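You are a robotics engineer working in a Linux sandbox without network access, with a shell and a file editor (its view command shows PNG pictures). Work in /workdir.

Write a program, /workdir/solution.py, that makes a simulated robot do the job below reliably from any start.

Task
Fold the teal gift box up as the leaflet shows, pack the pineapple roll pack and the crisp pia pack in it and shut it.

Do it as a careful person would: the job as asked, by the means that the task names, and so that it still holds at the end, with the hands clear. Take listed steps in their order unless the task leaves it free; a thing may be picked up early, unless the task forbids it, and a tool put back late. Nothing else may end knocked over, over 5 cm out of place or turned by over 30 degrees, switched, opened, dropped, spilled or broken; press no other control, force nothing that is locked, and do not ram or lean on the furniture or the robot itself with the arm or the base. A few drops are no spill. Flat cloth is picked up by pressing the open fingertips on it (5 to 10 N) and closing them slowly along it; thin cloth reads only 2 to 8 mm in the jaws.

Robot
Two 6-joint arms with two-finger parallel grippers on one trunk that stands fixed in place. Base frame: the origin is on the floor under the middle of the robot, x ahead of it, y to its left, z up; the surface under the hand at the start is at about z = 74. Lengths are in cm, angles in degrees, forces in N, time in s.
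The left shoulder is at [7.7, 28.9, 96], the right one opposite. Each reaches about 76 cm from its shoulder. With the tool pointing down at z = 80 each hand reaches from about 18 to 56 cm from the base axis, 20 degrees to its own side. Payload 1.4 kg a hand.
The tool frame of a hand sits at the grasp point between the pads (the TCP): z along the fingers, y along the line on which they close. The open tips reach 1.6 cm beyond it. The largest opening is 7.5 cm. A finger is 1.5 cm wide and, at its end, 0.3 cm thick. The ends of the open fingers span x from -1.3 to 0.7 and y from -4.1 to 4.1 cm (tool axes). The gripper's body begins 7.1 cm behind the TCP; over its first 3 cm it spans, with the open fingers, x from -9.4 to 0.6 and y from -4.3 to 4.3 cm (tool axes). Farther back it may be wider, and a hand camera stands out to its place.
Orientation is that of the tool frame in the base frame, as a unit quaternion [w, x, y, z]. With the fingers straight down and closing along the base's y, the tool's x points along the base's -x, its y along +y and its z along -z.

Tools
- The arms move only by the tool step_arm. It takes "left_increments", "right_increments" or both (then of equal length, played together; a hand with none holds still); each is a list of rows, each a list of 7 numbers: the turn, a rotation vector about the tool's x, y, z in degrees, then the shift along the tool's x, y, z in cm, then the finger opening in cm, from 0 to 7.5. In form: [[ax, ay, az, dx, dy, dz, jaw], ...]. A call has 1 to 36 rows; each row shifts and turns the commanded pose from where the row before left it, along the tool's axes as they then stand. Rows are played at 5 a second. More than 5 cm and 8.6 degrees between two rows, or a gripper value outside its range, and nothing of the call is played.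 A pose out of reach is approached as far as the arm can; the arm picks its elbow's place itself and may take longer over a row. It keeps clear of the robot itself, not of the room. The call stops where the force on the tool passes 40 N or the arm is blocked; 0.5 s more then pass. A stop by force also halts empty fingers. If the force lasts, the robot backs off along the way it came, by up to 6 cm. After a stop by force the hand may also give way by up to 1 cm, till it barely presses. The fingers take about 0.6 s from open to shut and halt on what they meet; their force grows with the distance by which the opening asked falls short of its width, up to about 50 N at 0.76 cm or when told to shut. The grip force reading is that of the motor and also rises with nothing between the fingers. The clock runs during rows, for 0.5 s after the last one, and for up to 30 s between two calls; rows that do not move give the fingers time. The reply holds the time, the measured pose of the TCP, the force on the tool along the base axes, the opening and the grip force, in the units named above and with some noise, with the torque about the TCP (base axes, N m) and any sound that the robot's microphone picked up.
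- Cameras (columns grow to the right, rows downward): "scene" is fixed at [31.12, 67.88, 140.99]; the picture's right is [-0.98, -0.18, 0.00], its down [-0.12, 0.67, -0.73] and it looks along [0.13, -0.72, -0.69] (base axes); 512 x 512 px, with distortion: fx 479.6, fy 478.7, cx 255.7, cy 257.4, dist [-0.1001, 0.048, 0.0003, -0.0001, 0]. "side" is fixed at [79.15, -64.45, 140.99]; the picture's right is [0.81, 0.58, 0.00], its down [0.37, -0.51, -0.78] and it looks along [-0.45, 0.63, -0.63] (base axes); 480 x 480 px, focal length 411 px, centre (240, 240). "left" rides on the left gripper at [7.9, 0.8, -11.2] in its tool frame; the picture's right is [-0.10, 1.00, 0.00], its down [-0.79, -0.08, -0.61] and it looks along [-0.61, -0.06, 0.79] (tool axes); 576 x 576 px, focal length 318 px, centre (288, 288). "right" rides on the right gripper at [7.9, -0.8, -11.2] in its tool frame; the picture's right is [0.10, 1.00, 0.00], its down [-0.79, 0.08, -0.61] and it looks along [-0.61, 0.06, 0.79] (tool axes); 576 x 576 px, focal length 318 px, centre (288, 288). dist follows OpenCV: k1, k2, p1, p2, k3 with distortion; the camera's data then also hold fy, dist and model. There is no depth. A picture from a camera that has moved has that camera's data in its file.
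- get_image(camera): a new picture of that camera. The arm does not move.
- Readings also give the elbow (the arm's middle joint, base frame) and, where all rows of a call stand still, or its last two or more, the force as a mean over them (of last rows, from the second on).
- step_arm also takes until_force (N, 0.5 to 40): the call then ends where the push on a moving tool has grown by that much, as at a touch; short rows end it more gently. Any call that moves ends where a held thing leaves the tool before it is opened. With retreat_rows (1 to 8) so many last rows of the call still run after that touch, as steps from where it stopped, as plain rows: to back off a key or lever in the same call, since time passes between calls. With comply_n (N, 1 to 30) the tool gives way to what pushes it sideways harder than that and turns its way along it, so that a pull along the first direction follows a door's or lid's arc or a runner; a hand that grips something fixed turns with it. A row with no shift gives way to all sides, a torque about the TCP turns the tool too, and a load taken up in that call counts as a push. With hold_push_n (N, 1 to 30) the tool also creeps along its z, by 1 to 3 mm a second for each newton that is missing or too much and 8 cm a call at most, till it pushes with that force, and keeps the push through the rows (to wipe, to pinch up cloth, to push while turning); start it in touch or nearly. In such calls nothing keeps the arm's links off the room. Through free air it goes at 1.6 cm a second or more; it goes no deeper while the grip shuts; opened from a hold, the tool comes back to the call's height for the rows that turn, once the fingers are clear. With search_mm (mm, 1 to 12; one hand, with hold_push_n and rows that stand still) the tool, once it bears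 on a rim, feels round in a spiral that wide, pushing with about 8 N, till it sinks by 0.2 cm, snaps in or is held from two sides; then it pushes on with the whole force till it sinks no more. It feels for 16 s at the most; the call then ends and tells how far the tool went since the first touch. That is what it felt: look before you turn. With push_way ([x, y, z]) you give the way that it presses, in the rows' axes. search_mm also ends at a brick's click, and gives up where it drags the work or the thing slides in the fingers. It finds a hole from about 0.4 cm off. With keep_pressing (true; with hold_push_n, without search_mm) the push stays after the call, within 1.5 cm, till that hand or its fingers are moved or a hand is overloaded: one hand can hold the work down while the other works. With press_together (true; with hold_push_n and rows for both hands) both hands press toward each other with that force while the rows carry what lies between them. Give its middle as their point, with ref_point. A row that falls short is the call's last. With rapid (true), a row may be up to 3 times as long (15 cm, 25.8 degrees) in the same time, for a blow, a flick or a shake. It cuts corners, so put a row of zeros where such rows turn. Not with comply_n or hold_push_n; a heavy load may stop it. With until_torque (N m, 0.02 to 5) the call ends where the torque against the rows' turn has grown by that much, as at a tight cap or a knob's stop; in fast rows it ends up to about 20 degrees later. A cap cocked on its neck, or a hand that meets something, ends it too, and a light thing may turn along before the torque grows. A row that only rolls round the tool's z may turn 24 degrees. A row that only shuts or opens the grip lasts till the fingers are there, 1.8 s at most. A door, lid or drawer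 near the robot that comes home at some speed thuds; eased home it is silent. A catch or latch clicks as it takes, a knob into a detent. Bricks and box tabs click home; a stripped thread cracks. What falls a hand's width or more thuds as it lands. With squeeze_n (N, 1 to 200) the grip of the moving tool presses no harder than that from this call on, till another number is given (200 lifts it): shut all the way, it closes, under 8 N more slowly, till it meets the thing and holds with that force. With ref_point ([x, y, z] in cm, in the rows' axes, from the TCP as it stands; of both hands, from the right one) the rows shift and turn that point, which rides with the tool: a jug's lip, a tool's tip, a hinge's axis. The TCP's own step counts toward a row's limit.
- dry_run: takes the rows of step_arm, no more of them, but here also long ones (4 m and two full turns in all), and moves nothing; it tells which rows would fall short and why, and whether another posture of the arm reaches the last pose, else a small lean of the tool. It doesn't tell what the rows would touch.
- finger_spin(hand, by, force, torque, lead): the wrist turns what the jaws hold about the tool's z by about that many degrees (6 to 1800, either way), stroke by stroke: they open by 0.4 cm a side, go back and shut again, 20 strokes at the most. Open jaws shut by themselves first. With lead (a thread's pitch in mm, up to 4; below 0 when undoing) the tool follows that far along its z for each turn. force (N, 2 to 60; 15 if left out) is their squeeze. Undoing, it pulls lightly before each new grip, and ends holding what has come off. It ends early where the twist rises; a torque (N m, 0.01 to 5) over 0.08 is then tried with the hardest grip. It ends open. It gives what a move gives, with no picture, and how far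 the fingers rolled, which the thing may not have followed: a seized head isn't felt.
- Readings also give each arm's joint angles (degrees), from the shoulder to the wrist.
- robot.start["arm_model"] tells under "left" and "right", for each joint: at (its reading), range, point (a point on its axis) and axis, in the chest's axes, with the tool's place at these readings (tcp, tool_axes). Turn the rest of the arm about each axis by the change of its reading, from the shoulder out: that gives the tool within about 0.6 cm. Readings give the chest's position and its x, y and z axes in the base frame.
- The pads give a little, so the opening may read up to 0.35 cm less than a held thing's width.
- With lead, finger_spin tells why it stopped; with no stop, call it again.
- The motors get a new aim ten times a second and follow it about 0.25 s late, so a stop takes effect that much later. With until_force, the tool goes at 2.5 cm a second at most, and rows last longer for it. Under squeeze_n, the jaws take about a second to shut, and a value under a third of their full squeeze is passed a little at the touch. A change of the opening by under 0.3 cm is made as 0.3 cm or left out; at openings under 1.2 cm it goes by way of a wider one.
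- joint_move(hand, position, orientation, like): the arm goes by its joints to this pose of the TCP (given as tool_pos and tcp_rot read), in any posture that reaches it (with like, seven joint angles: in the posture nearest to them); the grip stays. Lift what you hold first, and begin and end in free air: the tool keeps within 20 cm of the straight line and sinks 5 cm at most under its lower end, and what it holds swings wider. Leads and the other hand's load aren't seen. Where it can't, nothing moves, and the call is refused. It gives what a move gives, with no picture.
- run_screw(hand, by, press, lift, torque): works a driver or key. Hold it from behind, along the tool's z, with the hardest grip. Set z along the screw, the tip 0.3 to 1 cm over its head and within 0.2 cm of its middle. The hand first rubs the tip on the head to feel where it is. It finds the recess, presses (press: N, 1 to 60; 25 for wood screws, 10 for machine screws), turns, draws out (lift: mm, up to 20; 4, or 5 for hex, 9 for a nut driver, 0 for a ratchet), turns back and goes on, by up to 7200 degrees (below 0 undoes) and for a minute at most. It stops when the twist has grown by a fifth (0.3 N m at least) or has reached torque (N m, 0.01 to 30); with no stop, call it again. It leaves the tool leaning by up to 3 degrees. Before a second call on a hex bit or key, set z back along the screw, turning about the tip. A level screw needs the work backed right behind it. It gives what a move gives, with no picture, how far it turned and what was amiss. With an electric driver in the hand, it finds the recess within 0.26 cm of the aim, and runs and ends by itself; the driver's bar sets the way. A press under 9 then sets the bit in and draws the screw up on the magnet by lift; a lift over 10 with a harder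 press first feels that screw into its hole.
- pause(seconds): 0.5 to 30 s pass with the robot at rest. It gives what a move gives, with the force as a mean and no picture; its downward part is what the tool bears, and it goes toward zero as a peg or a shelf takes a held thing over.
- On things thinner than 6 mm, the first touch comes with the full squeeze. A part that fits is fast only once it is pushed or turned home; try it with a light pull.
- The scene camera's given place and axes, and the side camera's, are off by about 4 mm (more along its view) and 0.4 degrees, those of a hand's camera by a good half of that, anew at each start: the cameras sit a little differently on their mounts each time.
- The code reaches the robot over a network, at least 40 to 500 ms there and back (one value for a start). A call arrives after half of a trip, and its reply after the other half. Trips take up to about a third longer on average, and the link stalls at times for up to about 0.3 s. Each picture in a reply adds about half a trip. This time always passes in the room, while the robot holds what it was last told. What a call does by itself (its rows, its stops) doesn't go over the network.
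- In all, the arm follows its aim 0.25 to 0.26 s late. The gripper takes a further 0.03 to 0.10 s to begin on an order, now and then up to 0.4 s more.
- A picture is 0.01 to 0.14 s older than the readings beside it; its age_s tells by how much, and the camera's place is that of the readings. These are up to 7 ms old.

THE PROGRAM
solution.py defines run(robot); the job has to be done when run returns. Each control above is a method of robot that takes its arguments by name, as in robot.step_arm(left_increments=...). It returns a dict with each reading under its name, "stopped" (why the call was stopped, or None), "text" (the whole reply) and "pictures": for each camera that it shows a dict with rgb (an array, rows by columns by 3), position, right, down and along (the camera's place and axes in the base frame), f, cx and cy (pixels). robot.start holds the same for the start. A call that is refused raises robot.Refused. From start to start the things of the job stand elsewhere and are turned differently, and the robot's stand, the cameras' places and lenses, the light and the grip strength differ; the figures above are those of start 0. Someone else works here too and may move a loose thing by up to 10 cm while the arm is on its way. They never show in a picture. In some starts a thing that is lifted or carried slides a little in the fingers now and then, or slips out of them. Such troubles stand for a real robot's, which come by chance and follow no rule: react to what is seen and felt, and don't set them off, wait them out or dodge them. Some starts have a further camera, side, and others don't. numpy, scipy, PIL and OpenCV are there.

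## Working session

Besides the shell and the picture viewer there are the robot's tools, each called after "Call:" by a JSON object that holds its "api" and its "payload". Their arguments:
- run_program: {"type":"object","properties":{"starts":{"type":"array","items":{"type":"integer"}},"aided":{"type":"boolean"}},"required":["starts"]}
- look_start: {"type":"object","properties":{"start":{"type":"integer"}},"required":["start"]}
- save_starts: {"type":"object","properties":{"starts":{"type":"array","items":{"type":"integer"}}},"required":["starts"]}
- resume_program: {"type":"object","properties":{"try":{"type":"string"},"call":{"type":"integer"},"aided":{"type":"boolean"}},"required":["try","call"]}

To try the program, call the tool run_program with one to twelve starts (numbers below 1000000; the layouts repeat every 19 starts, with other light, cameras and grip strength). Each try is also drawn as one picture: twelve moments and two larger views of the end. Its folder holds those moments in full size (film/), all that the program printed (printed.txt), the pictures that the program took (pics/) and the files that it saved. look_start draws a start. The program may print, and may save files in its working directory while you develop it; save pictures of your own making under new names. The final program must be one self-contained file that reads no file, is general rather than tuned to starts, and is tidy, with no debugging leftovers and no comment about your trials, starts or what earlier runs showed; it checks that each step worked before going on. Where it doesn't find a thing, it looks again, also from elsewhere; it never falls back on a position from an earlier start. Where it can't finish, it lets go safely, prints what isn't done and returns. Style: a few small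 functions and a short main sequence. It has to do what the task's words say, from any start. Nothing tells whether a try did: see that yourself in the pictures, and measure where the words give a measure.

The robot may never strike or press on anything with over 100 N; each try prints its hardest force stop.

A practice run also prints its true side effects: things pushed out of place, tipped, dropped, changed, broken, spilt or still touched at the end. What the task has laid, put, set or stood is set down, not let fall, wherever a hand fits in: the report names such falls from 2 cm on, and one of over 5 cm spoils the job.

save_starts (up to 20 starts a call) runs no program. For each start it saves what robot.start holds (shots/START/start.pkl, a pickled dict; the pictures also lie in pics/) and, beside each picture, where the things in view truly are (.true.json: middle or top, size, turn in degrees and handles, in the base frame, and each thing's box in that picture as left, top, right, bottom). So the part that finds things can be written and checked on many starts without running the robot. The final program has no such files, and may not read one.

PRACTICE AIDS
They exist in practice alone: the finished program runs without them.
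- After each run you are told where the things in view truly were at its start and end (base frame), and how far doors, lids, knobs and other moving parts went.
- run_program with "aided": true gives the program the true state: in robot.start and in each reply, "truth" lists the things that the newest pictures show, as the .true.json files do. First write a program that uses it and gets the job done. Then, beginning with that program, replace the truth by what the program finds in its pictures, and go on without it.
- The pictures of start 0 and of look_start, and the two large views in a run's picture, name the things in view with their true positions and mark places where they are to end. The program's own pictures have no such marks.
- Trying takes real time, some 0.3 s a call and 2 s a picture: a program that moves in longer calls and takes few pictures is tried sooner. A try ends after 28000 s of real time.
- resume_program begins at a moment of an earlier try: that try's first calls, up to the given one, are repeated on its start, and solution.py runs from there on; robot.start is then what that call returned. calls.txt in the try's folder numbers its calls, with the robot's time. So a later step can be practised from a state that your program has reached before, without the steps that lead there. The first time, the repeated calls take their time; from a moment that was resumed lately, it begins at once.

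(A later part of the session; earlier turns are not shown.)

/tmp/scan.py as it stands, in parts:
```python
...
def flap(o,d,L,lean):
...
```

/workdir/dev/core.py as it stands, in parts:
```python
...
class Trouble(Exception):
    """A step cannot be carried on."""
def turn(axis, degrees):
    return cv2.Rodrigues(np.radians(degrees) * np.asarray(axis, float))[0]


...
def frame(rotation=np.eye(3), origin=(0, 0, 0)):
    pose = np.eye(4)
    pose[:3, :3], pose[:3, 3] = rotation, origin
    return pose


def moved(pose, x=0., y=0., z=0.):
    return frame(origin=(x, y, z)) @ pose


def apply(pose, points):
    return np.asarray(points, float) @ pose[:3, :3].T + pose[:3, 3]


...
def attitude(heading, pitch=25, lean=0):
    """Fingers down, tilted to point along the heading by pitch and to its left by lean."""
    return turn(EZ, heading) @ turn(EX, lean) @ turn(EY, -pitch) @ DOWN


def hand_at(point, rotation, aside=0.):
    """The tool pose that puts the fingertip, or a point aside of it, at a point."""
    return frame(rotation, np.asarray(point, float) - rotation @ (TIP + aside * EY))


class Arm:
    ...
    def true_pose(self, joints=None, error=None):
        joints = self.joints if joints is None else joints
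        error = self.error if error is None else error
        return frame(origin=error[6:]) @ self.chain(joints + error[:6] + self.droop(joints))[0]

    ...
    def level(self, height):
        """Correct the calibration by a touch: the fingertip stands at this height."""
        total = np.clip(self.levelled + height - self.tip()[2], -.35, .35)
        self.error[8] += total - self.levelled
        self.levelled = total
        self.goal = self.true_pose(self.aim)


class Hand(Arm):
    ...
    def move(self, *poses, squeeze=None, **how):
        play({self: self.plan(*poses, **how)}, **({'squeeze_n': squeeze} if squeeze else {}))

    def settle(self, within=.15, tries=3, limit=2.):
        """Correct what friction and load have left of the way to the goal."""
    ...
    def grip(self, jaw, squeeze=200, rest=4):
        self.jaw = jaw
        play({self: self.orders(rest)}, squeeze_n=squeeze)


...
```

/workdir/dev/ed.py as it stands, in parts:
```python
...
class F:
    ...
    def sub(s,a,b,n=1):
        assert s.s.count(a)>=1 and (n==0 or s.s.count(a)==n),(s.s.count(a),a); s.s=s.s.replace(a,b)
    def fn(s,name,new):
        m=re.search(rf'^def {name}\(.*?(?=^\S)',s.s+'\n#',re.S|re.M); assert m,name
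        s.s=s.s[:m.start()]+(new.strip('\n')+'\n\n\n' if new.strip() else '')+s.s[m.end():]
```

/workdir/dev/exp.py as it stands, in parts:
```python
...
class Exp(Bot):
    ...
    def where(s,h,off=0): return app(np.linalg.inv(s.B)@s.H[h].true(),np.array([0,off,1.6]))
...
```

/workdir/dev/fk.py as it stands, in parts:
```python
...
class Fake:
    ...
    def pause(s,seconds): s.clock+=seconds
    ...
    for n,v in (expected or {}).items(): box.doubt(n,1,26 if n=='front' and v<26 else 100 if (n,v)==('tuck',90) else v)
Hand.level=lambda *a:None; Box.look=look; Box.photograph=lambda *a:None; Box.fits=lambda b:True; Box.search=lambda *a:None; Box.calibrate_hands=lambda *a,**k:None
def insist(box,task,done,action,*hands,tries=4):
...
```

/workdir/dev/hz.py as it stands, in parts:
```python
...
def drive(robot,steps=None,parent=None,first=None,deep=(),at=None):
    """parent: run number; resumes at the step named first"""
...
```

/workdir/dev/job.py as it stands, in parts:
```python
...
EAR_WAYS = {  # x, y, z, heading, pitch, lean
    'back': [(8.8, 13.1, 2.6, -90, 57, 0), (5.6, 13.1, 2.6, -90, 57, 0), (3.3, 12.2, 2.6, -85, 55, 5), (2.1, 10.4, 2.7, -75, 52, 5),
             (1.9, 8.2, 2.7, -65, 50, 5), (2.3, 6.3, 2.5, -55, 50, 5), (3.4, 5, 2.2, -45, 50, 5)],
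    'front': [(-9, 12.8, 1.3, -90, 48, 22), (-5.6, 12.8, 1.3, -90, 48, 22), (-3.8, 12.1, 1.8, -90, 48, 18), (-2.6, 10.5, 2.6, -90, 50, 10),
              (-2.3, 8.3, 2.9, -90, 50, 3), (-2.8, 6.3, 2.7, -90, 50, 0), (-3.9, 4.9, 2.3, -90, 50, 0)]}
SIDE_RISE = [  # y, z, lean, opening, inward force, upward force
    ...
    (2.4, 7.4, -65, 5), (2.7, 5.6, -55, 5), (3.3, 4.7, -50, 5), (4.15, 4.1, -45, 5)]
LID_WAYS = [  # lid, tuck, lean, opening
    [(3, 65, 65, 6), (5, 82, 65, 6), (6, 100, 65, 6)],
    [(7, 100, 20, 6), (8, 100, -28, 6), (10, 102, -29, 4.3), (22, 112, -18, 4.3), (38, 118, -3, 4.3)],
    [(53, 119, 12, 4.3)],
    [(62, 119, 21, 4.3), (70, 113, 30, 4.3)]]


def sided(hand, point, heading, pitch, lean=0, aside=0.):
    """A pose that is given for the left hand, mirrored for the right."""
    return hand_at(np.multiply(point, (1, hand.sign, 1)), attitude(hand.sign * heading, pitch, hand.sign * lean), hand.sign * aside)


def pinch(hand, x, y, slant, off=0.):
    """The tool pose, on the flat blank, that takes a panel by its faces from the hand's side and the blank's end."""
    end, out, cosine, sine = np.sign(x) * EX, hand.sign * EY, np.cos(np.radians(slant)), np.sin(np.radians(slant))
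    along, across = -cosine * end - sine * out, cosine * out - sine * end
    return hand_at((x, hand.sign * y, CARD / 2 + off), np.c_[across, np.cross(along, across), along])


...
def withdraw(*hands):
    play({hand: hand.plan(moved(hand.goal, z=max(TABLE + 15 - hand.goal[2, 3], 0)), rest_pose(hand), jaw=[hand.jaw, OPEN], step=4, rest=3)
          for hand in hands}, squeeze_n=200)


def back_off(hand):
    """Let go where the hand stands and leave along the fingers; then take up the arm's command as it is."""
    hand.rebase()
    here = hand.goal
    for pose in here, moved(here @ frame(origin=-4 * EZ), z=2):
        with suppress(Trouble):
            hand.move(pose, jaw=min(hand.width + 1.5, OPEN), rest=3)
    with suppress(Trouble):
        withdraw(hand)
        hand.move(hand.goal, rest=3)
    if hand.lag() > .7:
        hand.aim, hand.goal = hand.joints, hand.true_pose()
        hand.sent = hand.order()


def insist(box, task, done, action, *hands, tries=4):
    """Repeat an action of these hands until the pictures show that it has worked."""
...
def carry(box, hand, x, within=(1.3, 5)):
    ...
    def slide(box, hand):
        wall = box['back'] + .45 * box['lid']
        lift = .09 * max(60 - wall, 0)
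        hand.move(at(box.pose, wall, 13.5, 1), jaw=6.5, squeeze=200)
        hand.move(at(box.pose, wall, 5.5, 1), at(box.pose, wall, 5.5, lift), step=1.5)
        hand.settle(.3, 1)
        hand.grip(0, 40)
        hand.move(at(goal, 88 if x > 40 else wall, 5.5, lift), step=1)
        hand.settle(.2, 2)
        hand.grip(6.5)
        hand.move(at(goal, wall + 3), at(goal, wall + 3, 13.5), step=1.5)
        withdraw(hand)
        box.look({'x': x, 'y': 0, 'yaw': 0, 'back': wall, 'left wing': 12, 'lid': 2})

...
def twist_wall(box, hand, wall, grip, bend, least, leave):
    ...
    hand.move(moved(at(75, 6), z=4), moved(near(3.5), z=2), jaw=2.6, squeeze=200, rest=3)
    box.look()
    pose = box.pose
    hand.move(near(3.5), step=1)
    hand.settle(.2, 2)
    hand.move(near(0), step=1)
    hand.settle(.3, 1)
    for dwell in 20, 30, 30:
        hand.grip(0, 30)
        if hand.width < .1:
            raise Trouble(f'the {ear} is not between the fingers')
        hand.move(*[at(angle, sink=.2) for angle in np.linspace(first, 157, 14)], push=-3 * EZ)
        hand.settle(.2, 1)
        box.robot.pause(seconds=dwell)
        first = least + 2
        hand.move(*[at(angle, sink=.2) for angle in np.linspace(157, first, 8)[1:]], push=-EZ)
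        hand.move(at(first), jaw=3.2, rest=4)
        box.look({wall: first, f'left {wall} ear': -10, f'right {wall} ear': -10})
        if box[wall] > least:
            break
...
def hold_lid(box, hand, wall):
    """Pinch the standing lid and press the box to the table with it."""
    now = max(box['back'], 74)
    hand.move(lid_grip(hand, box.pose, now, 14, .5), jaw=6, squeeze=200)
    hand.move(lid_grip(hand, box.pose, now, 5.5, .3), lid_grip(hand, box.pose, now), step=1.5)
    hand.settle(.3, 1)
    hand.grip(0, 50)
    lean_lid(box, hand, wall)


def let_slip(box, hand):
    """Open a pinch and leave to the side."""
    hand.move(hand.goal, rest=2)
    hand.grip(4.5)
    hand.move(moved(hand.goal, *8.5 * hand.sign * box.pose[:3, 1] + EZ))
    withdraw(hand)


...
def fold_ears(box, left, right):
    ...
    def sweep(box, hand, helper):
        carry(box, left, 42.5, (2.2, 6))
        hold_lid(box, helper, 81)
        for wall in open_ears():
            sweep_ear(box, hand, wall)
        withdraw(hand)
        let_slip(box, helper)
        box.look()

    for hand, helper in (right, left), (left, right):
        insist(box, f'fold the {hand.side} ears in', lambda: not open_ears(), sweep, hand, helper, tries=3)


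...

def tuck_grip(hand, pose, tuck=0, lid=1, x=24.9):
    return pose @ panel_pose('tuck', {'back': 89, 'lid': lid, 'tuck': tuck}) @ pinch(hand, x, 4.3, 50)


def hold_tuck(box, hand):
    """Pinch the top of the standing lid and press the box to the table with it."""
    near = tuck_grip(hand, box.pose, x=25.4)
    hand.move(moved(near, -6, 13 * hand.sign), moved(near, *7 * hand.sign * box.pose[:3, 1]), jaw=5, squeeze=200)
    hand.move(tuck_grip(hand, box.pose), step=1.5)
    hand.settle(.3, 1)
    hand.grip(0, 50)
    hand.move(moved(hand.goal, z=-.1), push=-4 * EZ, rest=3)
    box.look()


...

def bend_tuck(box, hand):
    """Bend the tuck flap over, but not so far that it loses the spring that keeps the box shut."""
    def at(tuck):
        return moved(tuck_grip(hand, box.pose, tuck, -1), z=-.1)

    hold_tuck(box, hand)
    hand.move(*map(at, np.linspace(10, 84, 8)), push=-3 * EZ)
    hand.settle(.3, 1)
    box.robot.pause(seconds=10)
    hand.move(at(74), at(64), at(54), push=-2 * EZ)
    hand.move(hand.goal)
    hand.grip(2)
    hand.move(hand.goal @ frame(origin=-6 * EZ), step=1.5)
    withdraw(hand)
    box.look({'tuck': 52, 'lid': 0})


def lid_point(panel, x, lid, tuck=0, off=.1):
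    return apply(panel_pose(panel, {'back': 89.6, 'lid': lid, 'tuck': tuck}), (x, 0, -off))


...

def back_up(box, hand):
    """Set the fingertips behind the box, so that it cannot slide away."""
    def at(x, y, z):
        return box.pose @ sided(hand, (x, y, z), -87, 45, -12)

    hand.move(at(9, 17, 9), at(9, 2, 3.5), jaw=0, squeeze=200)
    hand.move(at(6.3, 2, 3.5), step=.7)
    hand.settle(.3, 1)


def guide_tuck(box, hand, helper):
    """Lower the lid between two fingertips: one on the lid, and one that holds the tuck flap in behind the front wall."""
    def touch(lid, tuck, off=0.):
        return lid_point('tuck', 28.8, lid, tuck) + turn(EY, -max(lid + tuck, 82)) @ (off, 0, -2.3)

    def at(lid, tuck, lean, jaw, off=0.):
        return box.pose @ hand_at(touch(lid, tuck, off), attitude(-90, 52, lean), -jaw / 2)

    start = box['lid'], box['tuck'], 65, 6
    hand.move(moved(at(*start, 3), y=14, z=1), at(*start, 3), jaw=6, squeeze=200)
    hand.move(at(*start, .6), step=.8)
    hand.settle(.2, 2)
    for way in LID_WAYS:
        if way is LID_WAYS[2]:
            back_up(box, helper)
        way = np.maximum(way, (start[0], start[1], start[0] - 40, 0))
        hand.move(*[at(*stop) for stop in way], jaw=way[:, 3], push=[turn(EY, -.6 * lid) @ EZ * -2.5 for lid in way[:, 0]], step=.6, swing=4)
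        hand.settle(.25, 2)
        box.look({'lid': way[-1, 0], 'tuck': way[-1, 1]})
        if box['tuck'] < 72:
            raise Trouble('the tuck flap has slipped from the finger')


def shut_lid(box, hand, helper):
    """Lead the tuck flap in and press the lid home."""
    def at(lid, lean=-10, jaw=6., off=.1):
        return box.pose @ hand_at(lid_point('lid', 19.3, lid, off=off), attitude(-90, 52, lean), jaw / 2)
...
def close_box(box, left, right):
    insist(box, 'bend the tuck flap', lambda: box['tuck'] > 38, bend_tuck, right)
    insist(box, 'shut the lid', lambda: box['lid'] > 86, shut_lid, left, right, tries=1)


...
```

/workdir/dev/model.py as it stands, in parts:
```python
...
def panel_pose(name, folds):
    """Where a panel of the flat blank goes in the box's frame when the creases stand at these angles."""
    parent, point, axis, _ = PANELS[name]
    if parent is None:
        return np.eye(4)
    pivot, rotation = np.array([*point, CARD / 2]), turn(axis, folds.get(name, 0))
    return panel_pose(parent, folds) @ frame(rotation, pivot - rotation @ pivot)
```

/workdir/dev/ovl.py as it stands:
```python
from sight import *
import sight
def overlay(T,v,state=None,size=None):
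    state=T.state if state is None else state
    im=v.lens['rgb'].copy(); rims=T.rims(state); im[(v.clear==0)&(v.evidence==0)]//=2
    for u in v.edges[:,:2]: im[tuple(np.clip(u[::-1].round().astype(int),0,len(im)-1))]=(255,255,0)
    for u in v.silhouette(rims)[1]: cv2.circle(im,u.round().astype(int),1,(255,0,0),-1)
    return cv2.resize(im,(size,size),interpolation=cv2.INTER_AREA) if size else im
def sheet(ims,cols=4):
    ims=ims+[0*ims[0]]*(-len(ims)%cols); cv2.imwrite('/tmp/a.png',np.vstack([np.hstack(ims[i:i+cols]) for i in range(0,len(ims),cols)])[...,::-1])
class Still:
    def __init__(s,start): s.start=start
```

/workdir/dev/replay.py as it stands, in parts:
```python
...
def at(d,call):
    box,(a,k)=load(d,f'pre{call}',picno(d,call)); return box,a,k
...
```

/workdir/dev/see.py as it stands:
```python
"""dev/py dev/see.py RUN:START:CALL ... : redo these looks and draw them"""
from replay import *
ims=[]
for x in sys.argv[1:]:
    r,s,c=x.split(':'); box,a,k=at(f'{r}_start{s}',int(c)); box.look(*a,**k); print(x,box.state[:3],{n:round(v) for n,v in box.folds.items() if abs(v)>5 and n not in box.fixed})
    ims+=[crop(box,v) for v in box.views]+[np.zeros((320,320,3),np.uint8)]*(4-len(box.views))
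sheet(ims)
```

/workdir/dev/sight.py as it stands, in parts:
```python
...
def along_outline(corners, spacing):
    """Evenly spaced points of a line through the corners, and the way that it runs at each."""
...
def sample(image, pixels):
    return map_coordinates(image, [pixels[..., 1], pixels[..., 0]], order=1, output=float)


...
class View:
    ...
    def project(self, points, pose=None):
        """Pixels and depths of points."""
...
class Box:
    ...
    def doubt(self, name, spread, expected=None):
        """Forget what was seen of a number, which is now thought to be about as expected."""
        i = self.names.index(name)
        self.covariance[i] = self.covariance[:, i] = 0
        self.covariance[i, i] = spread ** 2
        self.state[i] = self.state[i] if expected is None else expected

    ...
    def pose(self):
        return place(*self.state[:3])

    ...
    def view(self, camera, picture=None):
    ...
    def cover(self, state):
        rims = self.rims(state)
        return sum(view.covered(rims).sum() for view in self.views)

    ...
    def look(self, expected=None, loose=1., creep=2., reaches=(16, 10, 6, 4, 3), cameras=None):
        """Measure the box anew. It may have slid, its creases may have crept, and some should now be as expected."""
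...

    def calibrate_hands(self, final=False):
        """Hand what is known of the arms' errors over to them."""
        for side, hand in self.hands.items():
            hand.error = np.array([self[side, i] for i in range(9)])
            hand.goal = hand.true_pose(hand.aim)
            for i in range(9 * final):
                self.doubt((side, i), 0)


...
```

```bash
cd /workdir && cat > dev/lc <<'E'
#!/bin/bash
# dev/lc RUN START : closing summary
sed -n '/== close_box/,$p' /workdir/runs/$1_start$2/log.txt | grep -E '^#|^!|true|guide_tuck' | sed -E 's/ F \[.*gap [0-9.]+//; s/^ +true /@/; s/\[ +/[/g; s/ +/ /g; s/ \]/]/g; s/[a-z_]*>//; s/^ ([0-9]+) [0-9.]+ /\1 /; s/guide_tuck/g/' | awk '/^@/{printf " %s",$0; next}{printf "\n%s",$0}' | sed -E 's/ (F|B|L[FB]e|R[FB]e|L[OTI]|R[OTI])=[0-9/]+//g' | cut -c1-130; echo
E
chmod +x dev/lc; dev/lc 105 2; dev/lc 105 0 | grep -E '^#'; dev/lc 105 7 | grep -E '^#'
```

```text
#635 hold_tuck:520 [44.8 0.7 -1.4] d[-0.1 0.3 0.6] q0.87 LW=89. RW=96.
#647 bend_tuck:563 [45.9 0.9 -0.6] d[-0.1 0.3 0.4] q0.70 LW=89. RW=96. tk=51.
651 g:593 L at [5.4 -0.2 26.5] err [-0.2 -0.2 -0.1] w 6.01/0 @[46. 0.6 -1. 0.] LW=88 RW=97 tk=49
653 g:594 L at [5.1 -0. 24.4] err [-0.2 -0. 0.2] w 6.01/0 @[46. 0.6 -1. 0.] 
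655 g:595 L at [5.2 -0.1 24.3] err [-0.1 -0.1 0.1] w 6.01/0 @[46. 0.6 -1. 0.] 
657 g:600 L at [3.2 0. 20.4] err [0.2 0. 0.6] w 5.98/0 @[46. 0.6 -1. 0.] lid=2 tk=88
659 g:601 L at [3. -0. 19.9] err [0. -0. 0.1] w 5.96/0 @[46. 0.6 -1. 0.] tk=97
#661 g:602 [45.9 0.8 -0.4] d[-0.1 0.2 0.6] q0.68 lid=4. LW=90. RW=96. tk=99.
665 g:600 L at [-0.4 -0.3 14.] err [0.1 -0.3 1.5] w 4.28/1 @[46. 0.6 -1. 0.] lid=30
667 g:600 L at [-1.1 -0.3 12.5] err [-0.6 -0.3 0.] w 4.28/1 @[46.6 0.6 -1. 0.] lid=40 tk=101
669 g:601 L at [-0.5 0.1 12.4] err [0. 0.1 -0.1] w 4.28/2 @[47.2 0.6 -1. 0.] 
#671 g:602 [47. 0.9 -0.2] d[-0.2 0.3 0.8] q0.71 lid=44. LW=90. RW=96. tk=101.
675 back_up:579 R at [9.1 -1.6 4.] err [0.1 0.4 0.5] w 0.00/44
676 back_up:580 R at [6.6 -1.9 3.6] err [0.3 0.1 0.1] w 0.00/43
677 back_up:581 R at [6.4 -2. 3.5] err [0.1 0. 0.] w 0.00/44
678 g:600 L at [-2.6 0.1 10.5] err [-0.8 0.1 -0.2] w 4.30/2 @[47.7 0.8 -1. 0.] lid=56 tk=95
680 g:601 L at [-1.8 0.1 10.2] err [-0. 0.1 -0.4] w 4.28/1 @[48.7 0.8 -2. 0.] lid=57 tk=94
682 g:601 L at [-1.8 0.2 10.3] err [0.1 0.2 -0.3] w 4.28/1 @[48.7 0.8 -2. 0.] 
#684 g:602 [48.5 1. -3.] d[-0.2 0.2 -1.] q0.79 lid=62/57 LW=90. RW=96. tk=121?/94
688 g:600 L at [-3.9 0.2 7.4] err [-0.8 0.3 -0.8] w 4.28/1 @[49.3 1. -5. 0.] lid=75 tk=87
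690 g:601 L at [-3.7 0.3 7.5] err [-0.6 0.4 -0.7] w 4.28/1 @[49.3 1. -5. 0.] 
692 g:601 L at [-3.5 0.2 7.6] err [-0.4 0.2 -0.6] w 4.28/1 @[49.5 0.9 -6. 0.]
#694 g:602 [49.3 1.2 -5.9] d[-0.3 0.3 0.1] q0.80 lid=77/74 LW=90. RW=96. tk=115?/89
#699 shut_lid:617 [49.3 1.1 -6.9] d[-0.2 0.2 0.1] q0.82 lid=82. LW=90. RW=96. tk=55/58
#706 shut_lid:625 [48.9 1.2 -7.8] d[-0.2 0.3 0.2] q0.68 lid=50/47 LW=90. RW=96. tk=57.

#568 hold_tuck:520 [45.2 0.4 -1.8] d[0.4 0.1 0.2] q0.72 LW=93. RW=89. tk=4.
#580 bend_tuck:563 [46. 0.7 -1.7] d[0.4 0.2 0.3] q0.72 LW=93. RW=89. tk=52/49
#596 g:602 [46. 0.6 -1.7] d[0.4 0.1 0.3] q0.69 lid=4. LW=94. RW=89. tk=98.
#606 g:602 [46.3 1.2 -2.2] d[0.3 0.1 -0.2] q0.65 lid=38. LW=94. RW=89. tk=108.
#617 g:602 [46.3 1.6 -4.8] d[0.2 0.2 -0.8] q0.72 lid=55/51 LW=94. RW=89. tk=114?.
#623 g:602 [46.6 2.1 -7.1] d[0.2 0.2 -0.1] q0.72 lid=70/68 LW=94. RW=89. tk=111?.
#628 shut_lid:617 [46.7 2.3 -8.9] d[0.3 0.3 0.1] q0.64 lid=74/71 LW=94. RW=89. tk=100?.
#638 shut_lid:625 [46.7 2.1 -9.1] d[0.3 0.1 -0.1] q0.51 lid=103/91 LW=94. RW=88. tk=90?.
#597 hold_tuck:520 [42.8 1.8 3.2] d[0.1 0.1 0.2] q0.88 LW=95. RW=93. tk=5.
#609 bend_tuck:563 [43.8 2. 4.4] d[0.1 0.2 0.4] q0.83 LW=95. RW=93. tk=51.
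#623 g:602 [43.8 1.9 4.2] d[0.1 0.2 0.2] q0.85 lid=4. LW=95. RW=93. tk=99.
#633 g:602 [44.1 1.8 4.4] d[-0.1 0.1 0.4] q0.79 lid=38. LW=95. RW=93. tk=108.
#644 g:602 [44.3 1.9 3.7] d[-0.1 0.1 0.7] q0.87 lid=54. LW=95. RW=93. tk=118?/111
#654 g:602 [44.4 1.9 3.1] d[-0.1 0.1 1.1] q0.85 lid=71. LW=95. RW=93. tk=112?.
#659 shut_lid:617 [44.4 1.8 2.2] d[-0.1 0.1 1.2] q0.83 lid=77/74 LW=95. RW=93. tk=98?/101
#669 shut_lid:625 [44.4 1.9 0.8] d[0. 0.2 -0.2] q0.58 lid=110/91 LW=95. RW=93. tk=90?.
```

```bash
cd /workdir && cat > /tmp/t2.py <<'E'
from replay import *
for r,c in ('2',684),('2',694),('0',617),('0',623),('7',644),('7',654):
    box,a,k=at('105_start'+r,c); R=box.hands['right']; box.look(*a,**k); v=[v for v in box.views if v.camera=='right'][0]
    print(r,c,'R tip then',R.tip(),'now',apply(R.true_pose(v.joints),TIP),'in box',apply(np.linalg.inv(box.pose)@R.true_pose(v.joints),TIP),'dq',v.joints-R.joints,'drag',R.drag/STICTION)
E
dev/py /tmp/t2.py; dev/py dev/see.py 105:2:671 105:2:684
```

```text
2 684 R tip then [53.89 -0.86 78.45] now [53.91 -0.83 78.46] in box [ 5.54 -1.57  4.46] dq [ 0.09 -0.04  0.   -0.08  0.22  0.04] drag [ 1.  1. -1.  1. -1. -1.]
2 694 R tip then [54.32 -0.87 78.71] now [54.37 -0.85 78.74] in box [ 5.21 -1.49  4.74] dq [ 0.05 -0.05  0.   -0.11  0.2   0.08] drag [ 1.  1. -1.  1. -1. -1.]
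0 617 R tip then [52.65 -1.   77.51] now [52.66 -1.02 77.49] in box [ 6.52 -2.07  3.49] dq [-0.02 -0.09  0.23 -0.21 -0.01 -0.1 ] drag [ 1. -1. -1.  1. -1.  1.]
0 623 R tip then [52.62 -1.   77.6 ] now [52.63 -1.02 77.61] in box [ 6.33 -2.31  3.61] dq [-0.01  0.01 -0.06  0.1   0.02 -0.12] drag [ 1. -1. -1.  1. -1.  1.]
7 644 R tip then [50.85  0.37 77.39] now [50.83  0.37 77.39] in box [ 6.4  -1.92  3.39] dq [ 0.04 -0.08  0.13 -0.04  0.09 -0.02] drag [ 1.   1.  -1.   1.   0.7  1. ]
7 654 R tip then [50.91  0.41 77.39] now [50.89  0.42 77.39] in box [ 6.37 -1.81  3.39] dq [ 0.06 -0.04  0.01  0.06  0.14 -0.07] drag [ 1.   1.  -1.   1.   0.7  1. ]
105:2:671 [47.01  0.89 -0.18] {'lid': 44, 'tuck': 101, 'left wing': 90, 'right wing': 96}
105:2:684 [48.46  1.03 -2.98] {'lid': 62, 'tuck': 121, 'left wing': 90, 'right wing': 96}
```

View /tmp/a.png

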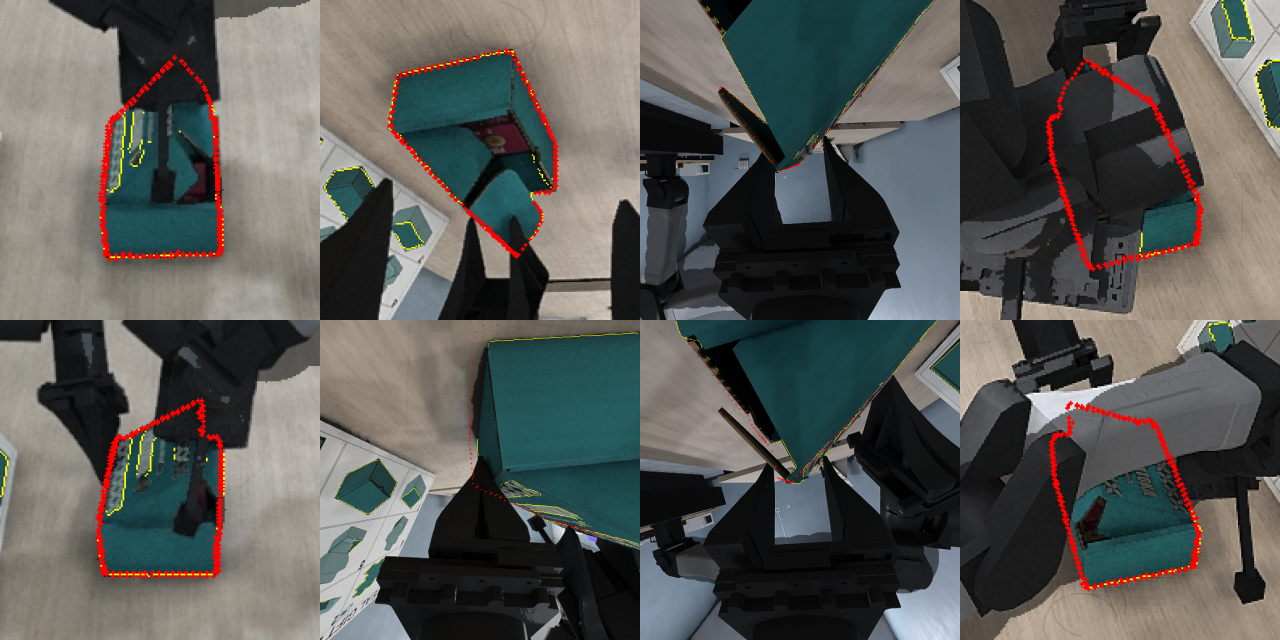

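```bash
cd /workdir && cat > /tmp/t2.py <<'E'
from job import *
for t,jaw,k in (2.3,4.3,119),(1.9,4.3,120),(1.9,4.5,120),(1.9,4.5,114),(1.7,4.5,120),(1.7,4.7,120):
    lid=40; p=lid_point('tuck',28.8,lid,k)+turn(EY,-(lid+k))@(0,0,-t); P=np.linalg.inv(panel_pose('lid',{'back':89.6,'lid':lid}))
    print(t,jaw,k,[(l-lid,apply(P,p+jaw*np.array([np.cos(np.radians(l)),0,np.sin(np.radians(l))]))[::2].round(2).tolist()) for l in (-4,-1,2,5,8)])
E
dev/py /tmp/t2.py
```

```text
2.3 4.3 119 [(-44, [19.16, -0.12]), (-41, [19.33, -0.27]), (-38, [19.51, -0.42]), (-35, [19.69, -0.55]), (-32, [19.88, -0.67])]
1.9 4.3 120 [(-44, [18.91, 0.2]), (-41, [19.08, 0.05]), (-38, [19.25, -0.09]), (-35, [19.44, -0.23]), (-32, [19.62, -0.35])]
1.9 4.5 120 [(-44, [18.77, 0.05]), (-41, [18.95, -0.1]), (-38, [19.13, -0.25]), (-35, [19.32, -0.39]), (-32, [19.52, -0.52])]
1.9 4.5 114 [(-44, [19.11, 0.2]), (-41, [19.29, 0.04]), (-38, [19.47, -0.11]), (-35, [19.66, -0.25]), (-32, [19.86, -0.38])]
1.7 4.5 120 [(-44, [18.67, 0.23]), (-41, [18.85, 0.07]), (-38, [19.03, -0.08]), (-35, [19.22, -0.22]), (-32, [19.42, -0.35])]
1.7 4.7 120 [(-44, [18.54, 0.08]), (-41, [18.72, -0.08]), (-38, [18.91, -0.24]), (-35, [19.11, -0.38]), (-32, [19.31, -0.52])]
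```

```bash
cd /workdir && cp dev/job.py dev/job_105.py && cat > /tmp/e.py <<'E'
from ed import *
with F('sight') as f:
    f.sub('''    def calibrate_hands(self''','''    def measure(self, name):
        """Find the angle of a flap that stands before other card, by the bare brown of its cut edge."""
        points, ways = along_outline(np.array([(x, y, CARD / 2) for x, y in PANELS[name][3]]), .4)
        across = points[:, None] + np.cross(ways, EZ)[:, None] * np.array([.8, .3, .15, 0, -.15, -.3])[:, None]

        def brown(view, angle):
            pixels = view.project(apply(self.pose @ panel_pose(name, {**self.folds, name: angle}), across))[0]
            tint = sample(view.red, pixels) / np.maximum(sample(view.green, pixels), 1)
            return np.clip(tint[:, 1:].max(1) - tint[:, 0] - .06, 0, .2) @ (sample(view.evidence, pixels[:, 0]) > .5)

        self.doubt(name, 2, max(range(-25, 125, 3), key=lambda angle: sum(brown(view, angle) for view in self.views)))

    def calibrate_hands(self''')
with F('job') as f:
    f.sub('''[(8.8, 13.1, 2.6, -90, 57, 0), (5.6, 13.1, 2.6, -90, 57, 0), (3.3, 12.2, 2.6, -85, 55, 5), (2.1, 10.4, 2.7, -75, 52, 5),
             (1.9, 8.2, 2.7, -65, 50, 5), (2.3, 6.3, 2.5, -55, 50, 5), (3.4, 5, 2.2, -45, 50, 5)]''','''[(9, 12.1, 2.6, -90, 57, 0), (5.7, 12.1, 2.6, -90, 57, 0), (3.8, 11.4, 2.6, -85, 55, 5), (2.5, 10, 2.7, -75, 52, 5),
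             (2.2, 8.2, 2.7, -65, 50, 5), (2.5, 6.4, 2.5, -55, 50, 5), (3.4, 5.2, 2.2, -45, 50, 5)]''')
    f.sub('''[(-9, 12.8, 1.3, -90, 48, 22), (-5.6, 12.8, 1.3, -90, 48, 22), (-3.8, 12.1, 1.8, -90, 48, 18), (-2.6, 10.5, 2.6, -90, 50, 10),
              (-2.3, 8.3, 2.9, -90, 50, 3), (-2.8, 6.3, 2.7, -90, 50, 0), (-3.9, 4.9, 2.3, -90, 50, 0)]''','''[(-9, 12.2, 1.3, -90, 48, 22), (-5.6, 12.2, 1.3, -90, 48, 22), (-4, 11.6, 1.8, -90, 48, 18), (-2.9, 10.2, 2.6, -90, 50, 10),
              (-2.6, 8.3, 2.9, -90, 50, 3), (-3, 6.4, 2.7, -90, 50, 0), (-4, 5.1, 2.3, -90, 50, 0)]''')
    f.sub('''        let_slip(box, helper)
        box.look()

''','''        let_slip(box, helper)
        box.look()
        for wall in EAR_WAYS:
            box.measure(f'{hand.side} {wall} ear')

''')
    a=f.s.index('LID_WAYS = ['); b=f.s.index('\n\n\ndef sided')
    f.s=f.s[:a]+'''LID_WAYS = [  # lid, tuck, lean, opening
    [(4, 102, -27, 5.8), (7, 110, -27, 4.9), (12, 120, -25, 4.4)],
    [(23, 120, -14, 4.4), (35, 120, -2, 4.4)],
    [(45, 120, 8, 4.4), (54, 120, 17, 4.4)],
    [(62, 120, 25, 4.4), (69, 114, 31, 4.4)]]'''+f.s[b:]
    f.fn('tuck_grip','''def tuck_grip(box, hand, lid, tuck):
    """The pose that pinches the tuck flap. The hand follows the flap's turn only until it lies level."""
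    def at(lid, tuck):
        return box.pose @ panel_pose('tuck', {'back': 89.6, 'lid': lid, 'tuck': tuck}) @ pinch(hand, 25.4, 4.3, 50)

    return hand_at(apply(at(lid, tuck), TIP), at(0, min(lid + tuck, 88))[:3, :3])
''')
    f.sub('''    near = tuck_grip(hand, box.pose, x=25.4)
    hand.move(moved(near, -6, 13 * hand.sign), moved(near, *7 * hand.sign * box.pose[:3, 1]), jaw=5, squeeze=200)
    hand.move(tuck_grip(hand, box.pose), step=1.5)
    hand.settle(.3, 1)
    hand.grip(0, 50)
''','''    grip = tuck_grip(box, hand, box['lid'], box['tuck'])
    hand.move(moved(grip, -4, 13 * hand.sign), moved(grip, *7 * hand.sign * box.pose[:3, 1]), jaw=5, squeeze=200)
    hand.move(grip, step=1.5)
    hand.settle(.3, 1)
    clamp(hand, 'tuck flap', 50)
''')
    f.sub('"""Pinch the top of the standing lid and press','"""Pinch the top of the lid and press')
    f.sub('''        hand.grip(0, 30)
        if hand.width < .1:
            raise Trouble(f'the {ear} is not between the fingers')
''','''        clamp(hand, ear, 30)
''')
    f.sub("        hand.grip(0, 40)\n","        clamp(hand, 'lid', 40)\n")
    f.sub("    hand.grip(0, 50)\n    lean_lid","    clamp(hand, 'lid', 50)\n    lean_lid")
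    f.sub('''def back_off(hand):''','''def clamp(hand, panel, squeeze):
    hand.grip(0, squeeze)
    if hand.width < .08:
        raise Trouble(f'the {panel} is not between the fingers')


def back_off(hand):''')
    f.fn('bend_tuck','''def bend_tuck(box, hand):
    """Hold the lid upright by its tuck flap, and the flap bent level."""
    hold_tuck(box, hand)
    way = np.linspace((box['lid'], min(box['tuck'], 88 - box['lid'])), (1, 87), 9)[1:]
    hand.move(*[moved(tuck_grip(box, hand, *stop), z=-.1) for stop in way], push=-3 * EZ)
    hand.settle(.3, 1)
    box.robot.pause(seconds=30 if box['lid'] > 15 else 5)
    box.look({'lid': 1, 'tuck': 85})
''')
    f.fn('back_up','''def back_up(box, hand):
    """Set the fingertips against the back of the box, so that it cannot slide away."""
    def at(x, y, z):
        return box.pose @ sided(hand, (x, y, z), -87, 45, -12)

    hand.move(at(9, 17, 9), at(9, .7, 3.3), jaw=0, squeeze=200)
    hand.move(at(6, .7, 3.3), step=.5, push=-EX)
    hand.settle(.5, 1)
    box.look()
''')
    f.fn('guide_tuck','''def guide_tuck(box, hand, helper):
    """Lower the lid between two fingertips: one on the lid, and one that holds the tuck flap in behind the front wall."""
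    def at(lid, tuck, lean, jaw, off=0.):
        return box.pose @ hand_at(lid_point('tuck', 26.9, lid, tuck, off + .1), attitude(-90, 52, lean), -jaw / 2)

    bend_tuck(box, helper)
    start = box['lid'], 88, -24, 6
    hand.move(moved(at(*start, 2.5), -3, 15, 1), at(*start, 2.5), jaw=6, squeeze=200)
    hand.move(at(*start), step=.6, push=-1.5 * EZ)
    hand.settle(.3, 1)
    helper.move(helper.goal, rest=2)
    helper.grip(1.6)
    helper.move(helper.goal @ frame(origin=-6 * EZ), step=1)
    withdraw(helper)
    for way in LID_WAYS:
        if way is LID_WAYS[2]:
            back_up(box, helper)
        lid, tuck, _, jaws = np.transpose(way)
        hand.move(*[at(*stop) for stop in way], jaw=jaws, push=[-3 * turn(EY, -.7 * angle) @ EZ for angle in lid], step=.5, swing=4)
        hand.settle(.25, 2)
        if way is LID_WAYS[0]:
            box.robot.pause(seconds=15)
        box.look({'lid': lid[-1], 'tuck': tuck[-1]})
        if box['tuck'] < 85:
            raise Trouble('the tuck flap has slipped from the finger')
''')
    f.sub('''    insist(box, 'bend the tuck flap', lambda: box['tuck'] > 38, bend_tuck, right)
''','')
    f.sub("shut_lid, left, right, tries=1)","shut_lid, left, right, tries=2)")
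E
cat dev/ed.py | head -20; dev/py /tmp/e.py && dev/py dev/fk.py 14 3 5 8 | grep -v '{}$' | tail; grep -hE "hold_lid:|hold_tuck:|slide:|twist_wall:" runs/105_*/log.txt | grep -oE "[a-z_]+:[0-9]+ . .* w 0\.[0-9]+" | awk '{split($1,a,":"); print a[1],$NF}' | sort | uniq -c | awk '{printf "%s %s; ",$2,$3}'
```

```text
import re
class F:
    def __init__(s,n): s.p=f'/workdir/dev/{n}.py'; s.s=open(s.p).read()
    def __enter__(s): return s
    def __exit__(s,e,*a):
        if not e: open(s.p,'w').write(s.s)
    def sub(s,a,b,n=1):
        assert s.s.count(a)>=1 and (n==0 or s.s.count(a)==n),(s.s.count(a),a); s.s=s.s.replace(a,b)
    def fn(s,name,new):
        m=re.search(rf'^def {name}\(.*?(?=^\S)',s.s+'\n#',re.S|re.M); assert m,name
        s.s=s.s[:m.start()]+(new.strip('\n')+'\n\n\n' if new.strip() else '')+s.s[m.end():]
14 t=924 dq4 [-6, 1] {'guide_tuck:595 l off 0.1': 5.7, 'guide_tuck:600 r off 0.2': 7.1, 'back_up:583 hands': 1.4}
  not done: fold the right ears in
  not done: fold the left ears in
3 t=928 dq4 [-2, -1] {'guide_tuck:600 r off 0.1': 5.8, 'back_up:583 hands': 1.4}
  not done: fold the right ears in
  not done: fold the left ears in
8 t=935 dq4 [-1, 3] {'bend_tuck:563 r off 0.1': 5.8, 'guide_tuck:598 r off 0.1': 5.8, 'guide_tuck:599 r off 0.1': 5.8, 'guide_tuck:600 r off 0.2': 8.5, 'back_up:583 hands': 1.4}
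  not done: fold the right ears in
  not done: fold the left ears in
5 t=949 dq4 [1, -3] {'back_up:583 hands': 1.4}
hold_lid 0.20; hold_lid 0.21; hold_lid 0.22; hold_tuck 0.20; hold_tuck 0.21; hold_tuck 0.22; slide 0.22; slide 0.23; slide 0.24; slide 0.26; twist_wall 0.20; twist_wall 0.21; twist_wall 0.22; twist_wall 0.23; twist_wall 0.24; twist_wall 0.25; twist_wall 0.27; twist_wall 0.29; twist_wall 0.30; twist_wall 0.33; twist_wall 0.38; twist_wall 0.41; twist_wall 0.42; twist_wall 0.45; twist_wall 0.46; twist_wall 0.48; twist_wall 0.50; twist_wall 0.51; twist_wall 0.52; twist_wall 0.54; 
```

```bash
cd /workdir && sed -i 's/^Hand.level=lambda/Box.measure=lambda *a:None; Hand.level=lambda/' dev/fk.py && cat > /tmp/e.py <<'E'
from ed import *
with F('job') as f:
    f.sub("(x, y, z), -87, 45, -12)","(x, y, z), -87, 48, -16)")
    f.sub("at(9, .7, 3.3)","at(9, 1.2, 3.3)"); f.sub("at(6, .7, 3.3)","at(6, 1.2, 3.3)")
E
dev/py /tmp/e.py && dev/py dev/fk.py 14 5 | grep -v '{}$' | tail; grep "== close_box" runs/105_*/log.txt; tail -2 runs/105_start2/calls.txt; cat > solution.py <<'E'
import sys; sys.path.insert(0,'/workdir/dev')
import hz
def run(robot): hz.drive(robot,None,'105','close_box',deep=('guide_tuck:','bend_tuck:'))
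E
```

```text
14 t=815 dq4 [-6, 1] {'guide_tuck:595 l off 0.1': 5.7, 'guide_tuck:600 r off 0.2': 7.1}
runs/105_start0/log.txt:== close_box after call 563 t=767.8
runs/105_start2/log.txt:== close_box after call 629 t=855.9
runs/105_start7/log.txt:== close_box after call 591 t=897.5
708 943.0 s get_image
709 943.1 s get_image
```

Call:
{"api": "resume_program", "payload": {"try": "105_start2", "call": 629, "aided": true}}

```text
start 2: the program ran to its end; ended at 986 s after 99 calls; force stops 0; side effects: none; picture: runs/106_start2/film.png
truly, at the start (base frame, cm): teal gift box middle [33.9, 9.9, 74.1], turned -100.0 degrees; pineapple roll pack middle [54.3, 34.4, 74.9], turned 66.0 degrees; teal gift box inside top [34.3, 9.9, 74.3], turned -100.0 degrees; crisp pia pack middle [30.1, -18.4, 74.9], turned -28.0 degrees; teal gift box right wall top middle [31.3, -4.6, 74.1], turned to 0.0 degrees (shut 90.0, open 0.0); teal gift box right inner wall middle [30.7, -7.9, 74.1], turned to 0.0 degrees (shut 90.0, open 0.0); teal gift box right outer wall middle [31.9, -1.3, 74.1], turned to -0.0 degrees (shut 90.0, open 0.0); teal gift box right front ear middle [23.3, 1.0, 74.1], turned to -0.0 degrees (shut 90.0, open 0.0); teal gift box right back ear middle [40.7, -2.1, 74.1], turned to 0.0 degrees (shut 90.0, open 0.0); teal gift box front wall middle [25.1, 11.5, 74.1], turned to 0.0 degrees (shut 90.0, open 0.0); teal gift box back wall middle [42.7, 8.3, 74.1], turned to -0.0 degrees (shut 90.0, open 0.0); teal gift box right lid wing middle [49.8, -2.5, 74.1], turned to 0.0 degrees (shut 90.0, open 0.0); teal gift box left front ear middle [27.1, 21.9, 74.1], turned to -0.0 degrees (shut 90.0, open 0.0); teal gift box lid middle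 [51.4, 6.8, 74.1], turned to -0.0 degrees (shut 90.0, open 0.0); teal gift box left outer wall middle [35.9, 21.1, 74.1], turned to -0.0 degrees (shut 90.0, open 0.0); teal gift box left inner wall middle [37.1, 27.8, 74.1], turned to 0.0 degrees (shut 90.0, open 0.0)
truly, at the end (base frame, cm): teal gift box middle [25.4, 0.0, 74.1], turned -62.0 degrees; pineapple roll pack middle [25.6, 0.3, 75.2], turned 29.0 degrees; teal gift box inside top [25.7, 0.1, 74.3], turned -62.0 degrees; crisp pia pack middle [25.6, 0.1, 77.0], turned 29.0 degrees; teal gift box right lid wing middle [29.8, -5.5, 84.7], turned to 97.0 degrees (shut 90.0, open 0.0); teal gift box left lid wing middle [23.2, 7.1, 84.7], turned to 87.8 degrees (shut 90.0, open 0.0); teal gift box right wall top middle [29.1, -7.2, 80.3], turned to 83.7 degrees (shut 90.0, open 0.0); teal gift box tuck flap middle [24.1, -0.7, 91.5], turned to 48.1 degrees (shut 90.0, open 0.0); teal gift box lid middle [28.5, 1.6, 85.5], turned to 23.7 degrees (shut 90.0, open 0.0); teal gift box right outer wall middle [29.2, -7.4, 77.2], turned to 89.6 degrees (shut 90.0, open 0.0); teal gift box left wall top middle [21.7, 7.1, 80.3], turned to 86.1 degrees (shut 90.0, open 0.0); teal gift box left outer wall middle [21.5, 7.4, 77.2], turned to 89.6 degrees (shut 90.0, open 0.0); teal gift box left inner wall middle [21.8, 6.7, 77.3], turned to 93.2 degrees (shut 90.0, open 0.0); teal gift box back wall middle [30.6, 2.7, 77.2], turned to 90.5 degrees (shut 90.0, open 0.0); teal gift box front wall middle [20.1, -2.8, 77.2], turned to 89.5 degrees (shut 90.0, open 0.0)
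truly, parts that move: teal gift box right wall top turns from 90 (shut) to 0 (open) degrees: 0 at the start, 0 to 99.4 on the way, 83.7 at the end; teal gift box right inner wall turns from 90 (shut) to 0 (open) degrees: 0 at the start, 0 to 108 on the way, 95.6 at the end; teal gift box right outer wall turns from 90 (shut) to 0 (open) degrees: -0 at the start, -0.1 to 90.4 on the way, 89.6 at the end; teal gift box right front ear turns from 90 (shut) to 0 (open) degrees: -0 at the start, -26.7 to 157.7 on the way, 89.5 at the end; teal gift box right back ear turns from 90 (shut) to 0 (open) degrees: 0 at the start, -23.9 to 161 on the way, 89.5 at the end; teal gift box front wall turns from 90 (shut) to 0 (open) degrees: 0 at the start, 0 to 147.2 on the way, 89.5 at the end; teal gift box back wall turns from 90 (shut) to 0 (open) degrees: -0 at the start, -0 to 146.9 on the way, 90.5 at the end; teal gift box right lid wing turns from 90 (shut) to 0 (open) degrees: 0 at the start, -5.8 to 172 on the way, 97 at the end
Trouble while trying to shut the lid: the left hand is caught
Trouble while trying to shut the lid: the tuck flap is not between the fingers
STOP in close_box could not shut the lid
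```

```bash
cd /workdir; dev/lc 106 2
```

```text
#635 hold_tuck:530 [45.1 0.7 -1.6] d[0.1 0.2 0.4] tilt 2.0 q0.89 LW=89. RW=96. tk=5.
639 bend_tuck:563 R at [3.5 -4.3 17.2] err [-0.3 0. -0.5] w 0.21/57 @[44.9 0.3 -1. 3.] lid=3 LW=88 RW=97 tk=88
641 bend_tuck:564 R at [3.8 -4.5 17.3] err [0. -0.2 -0.4] w 0.21/57 @[45.3 0.4 -1. 1.] lid=1
#644 bend_tuck:566 [45.2 0.7 -0.7] d[-0.1 0.3 0.3] q0.86 LW=89. RW=97. tk=91/88
648 g:595 L at [5.3 -0.5 19.4] err [0. -0.5 0.] w 6.01/0 @[45.3 0.4 -1. 1.]
650 g:596 L at [4.5 -0.5 16.9] err [-0.7 -0.4 0.1] w 6.01/0 @[45.3 0.4 -1. 1.] 
652 g:597 L at [5.5 -0.1 17.] err [0.4 -0.1 0.1] w 6.01/0 @[45.3 0.4 -1. 1.] 
654 g:598 R at [3.6 -4.5 17.4] err [0.1 -0.2 -0.3] w 0.21/57 @[45.3 0.4 -1. 1.] 
656 g:599 R at [3.6 -4.5 17.4] err [0.1 -0.2 -0.3] w 1.61/0 @[45.3 0.4 -1. 0.] lid=9 tk=68
658 g:600 R at [-0.4 -8.9 18.] err [0. -0.1 0.1] w 1.61/0 @[45.3 0.4 -1. 0.] lid=10 tk=55
660 withdraw:57 R at [-11. -26.1 22.9] err [-0. -0.2 -0.1] w 7.50/0
661 g:606 L at [3.2 0.5 13.1] err [0.4 0.4 -1.3] w 4.30/0 @[41.4 0.7 0. 0.] lid=6 tk=51
663 g:607 L at [2.8 0.6 13.3] err [-0. 0.6 -1.1] w 4.28/0 @[40.9 0.7 1. 0.] 
665 g:607 L at [1.9 0.5 13.6] err [-0.9 0.5 -0.8] w 4.28/0 @[40.1 0.6 0. 0.] lid=4
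#668 g:610 [39.9 0.9 0.4] d[-0.2 0.3 0.4] q0.65 lid=8/4 LW=90. RW=97. tk=125/51
672 g:606 L at [0.1 0.7 11.4] err [0.2 0.7 -1.2] w 4.30/0 @[32.1 0.7 13. 0.] 
674 g:607 L at [0.2 0.5 11.9] err [0.3 0.5 -0.6] w 4.28/0 @[32. 0.7 13. 0.] 
676 g:607 L at [0. 0.1 12.7] err [0.2 0.1 0.2] w 4.28/0 @[31.9 0.7 14. 0.] 
#678 g:610 [31.7 1. 14.1] d[-0.2 0.3 0.1] q0.54 lid=7/4 LW=90. RW=97. tk=113/51
682 back_up:582 R at [8.7 -2.5 3.5] err [0. -1.3 0.2] w 0.00/41
683 back_up:583 R at [6.7 -2.4 3.2] err [0.9 -1. -0.1] w 0.00/41
684 back_up:584 R at [6. -2.1 2.9] err [0.2 -0.9 -0.4] w 0.00/41
#685 back_up:585 [29.7 0.7 17.5] d[-0.2 0.2 0.5] q0.89 lid=7/4 LW=90. RW=97. tk=113/51
689 g:606 L at [1.7 -0.1 10.] err [3.4 1. -0.2] w 4.28/0 @[25.3 -1. 27. 0.] lid=30
691 g:607 L at [1.8 -0.1 10.1] err [3.5 1. -0.1] w 4.28/0 @[25.3 -1. 27. 0.] 
693 g:607 L at [2. 0.2 10.4] err [3.6 1.3 0.1] w 4.28/0 @[25.3 -1.1 27. 1.] lid=29
#695 g:610 [25.2 -0.9 26.5] d[-0.1 0.2 -0.5] q0.86 lid=35/29 LW=90. RW=97. tk=115?/51
699 g:606 L at [6.9 -4. 8.5] err [10.6 0.8 0.5] w 4.28/0 @[24.8 -2.9 22. 0.] lid=48
#709 close_box:637 [24.5 -3.1 20.7] d[-0.2 0.2 -0.3] q0.74 lid=27. LW=89. RW=101?/96 tk=117/46
#725 close_box:637 [25.2 0.2 27.8] d[-0.2 0.2 -0.2] q0.76 lid=25. LW=89. RW=106?/97 tk=48.
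```

```bash
cd /workdir && cat > /tmp/t2.py <<'E'
from replay import *
for r,c,t in ('106_start2',668,51),('106_start2',678,51),('106_start2',685,51),('106_start2',709,46),('105_start2',661,97),('105_start2',671,101),('105_start2',684,94),('105_start2',694,89),('105_start2',699,58),('105_start2',706,57),('105_start0',596,98),('105_start0',606,108),('105_start0',617,114),('105_start0',623,111),('105_start0',628,100),('105_start7',633,108),('104_start14',729,63),('104_start14',749,55):
    box,a,k=at(r,c); box.look(*a,**k); e=box['tuck']; i=box.names.index('tuck'); A=np.arange(40,130,8); cv=np.array([box.cover(np.where(np.arange(len(box.state))==i,x,box.state)) for x in A]); box.measure('tuck'); print(r,c,'true',t,'fit',round(e),'rim',box['tuck'],'area',A[cv.argmax()],(cv-cv.max()).round().astype(int),flush=True)
E
dev/py /tmp/t2.py
```

```text
106_start2 668 true 51 fit 125 rim 47.0 area 48 [ -5   0  -2  -7 -13 -15 -18 -19 -18 -16 -15 -14]
106_start2 678 true 51 fit 113 rim 50.0 area 48 [ -2   0  -6 -10 -12 -14 -17 -20 -21 -22 -24 -25]
106_start2 685 true 51 fit 113 rim 47.0 area 48 [ -3   0  -5  -8 -12 -16 -19 -20 -22 -24 -25 -26]
106_start2 709 true 46 fit 117 rim 44.0 area 48 [ -9   0  -9 -22 -34 -45 -56 -64 -64 -59 -57 -57]
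105_start2 661 true 97 fit 99 rim 95.0 area 104 [-36 -32 -27 -27 -21 -16  -9  -2   0  -4  -8  -8]
105_start2 671 true 101 fit 101 rim 95.0 area 104 [-27 -27 -26 -25 -23 -20 -14  -4   0  -4  -5  -6]
105_start2 684 true 94 fit 121 rim 89.0 area 128 [-23 -19 -18 -14 -11  -8  -5  -1  -1   0   0   0]
105_start2 694 true 89 fit 115 rim 83.0 area 96 [-19 -18 -17 -14 -11  -7  -2   0   0   0   0   0]
105_start2 699 true 58 fit 55 rim 53.0 area 56 [ -9  -4   0  -2  -7  -7  -9 -10 -10 -10 -10 -10]
105_start2 706 true 57 fit 57 rim 53.0 area 64 [-14  -6  -2   0  -2  -7 -13 -17 -22 -27 -31 -34]
105_start0 596 true 98 fit 98 rim 95.0 area 104 [-48 -43 -36 -37 -33 -25 -16  -4   0  -3  -7 -12]
105_start0 606 true 108 fit 108 rim 110.0 area 112 [-68 -69 -68 -64 -57 -50 -41 -29 -14   0  -1  -2]
105_start0 617 true 114 fit 114 rim 110.0 area 120 [-24 -23 -23 -22 -19 -16 -12  -9  -5   0   0  -1]
105_start0 623 true 111 fit 111 rim 80.0 area 104 [-20 -18 -18 -15  -9  -7  -5  -2   0   0   0   0]
105_start0 628 true 100 fit 100 rim 83.0 area 128 [-36 -33 -32 -26 -22 -18  -9  -5  -3  -1  -1   0]
105_start7 633 true 108 fit 108 rim 110.0 area 112 [-31 -33 -34 -34 -32 -30 -25 -17  -7   0  -2  -3]
104_start14 729 true 63 fit 111 rim 59.0 area 64 [-25 -18 -10   0  -4  -8 -11 -12 -13 -12 -12 -12]
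104_start14 749 true 55 fit 114 rim 53.0 area 56 [-17 -11   0  -8 -13 -16 -24 -24 -24 -24 -24 -24]
```

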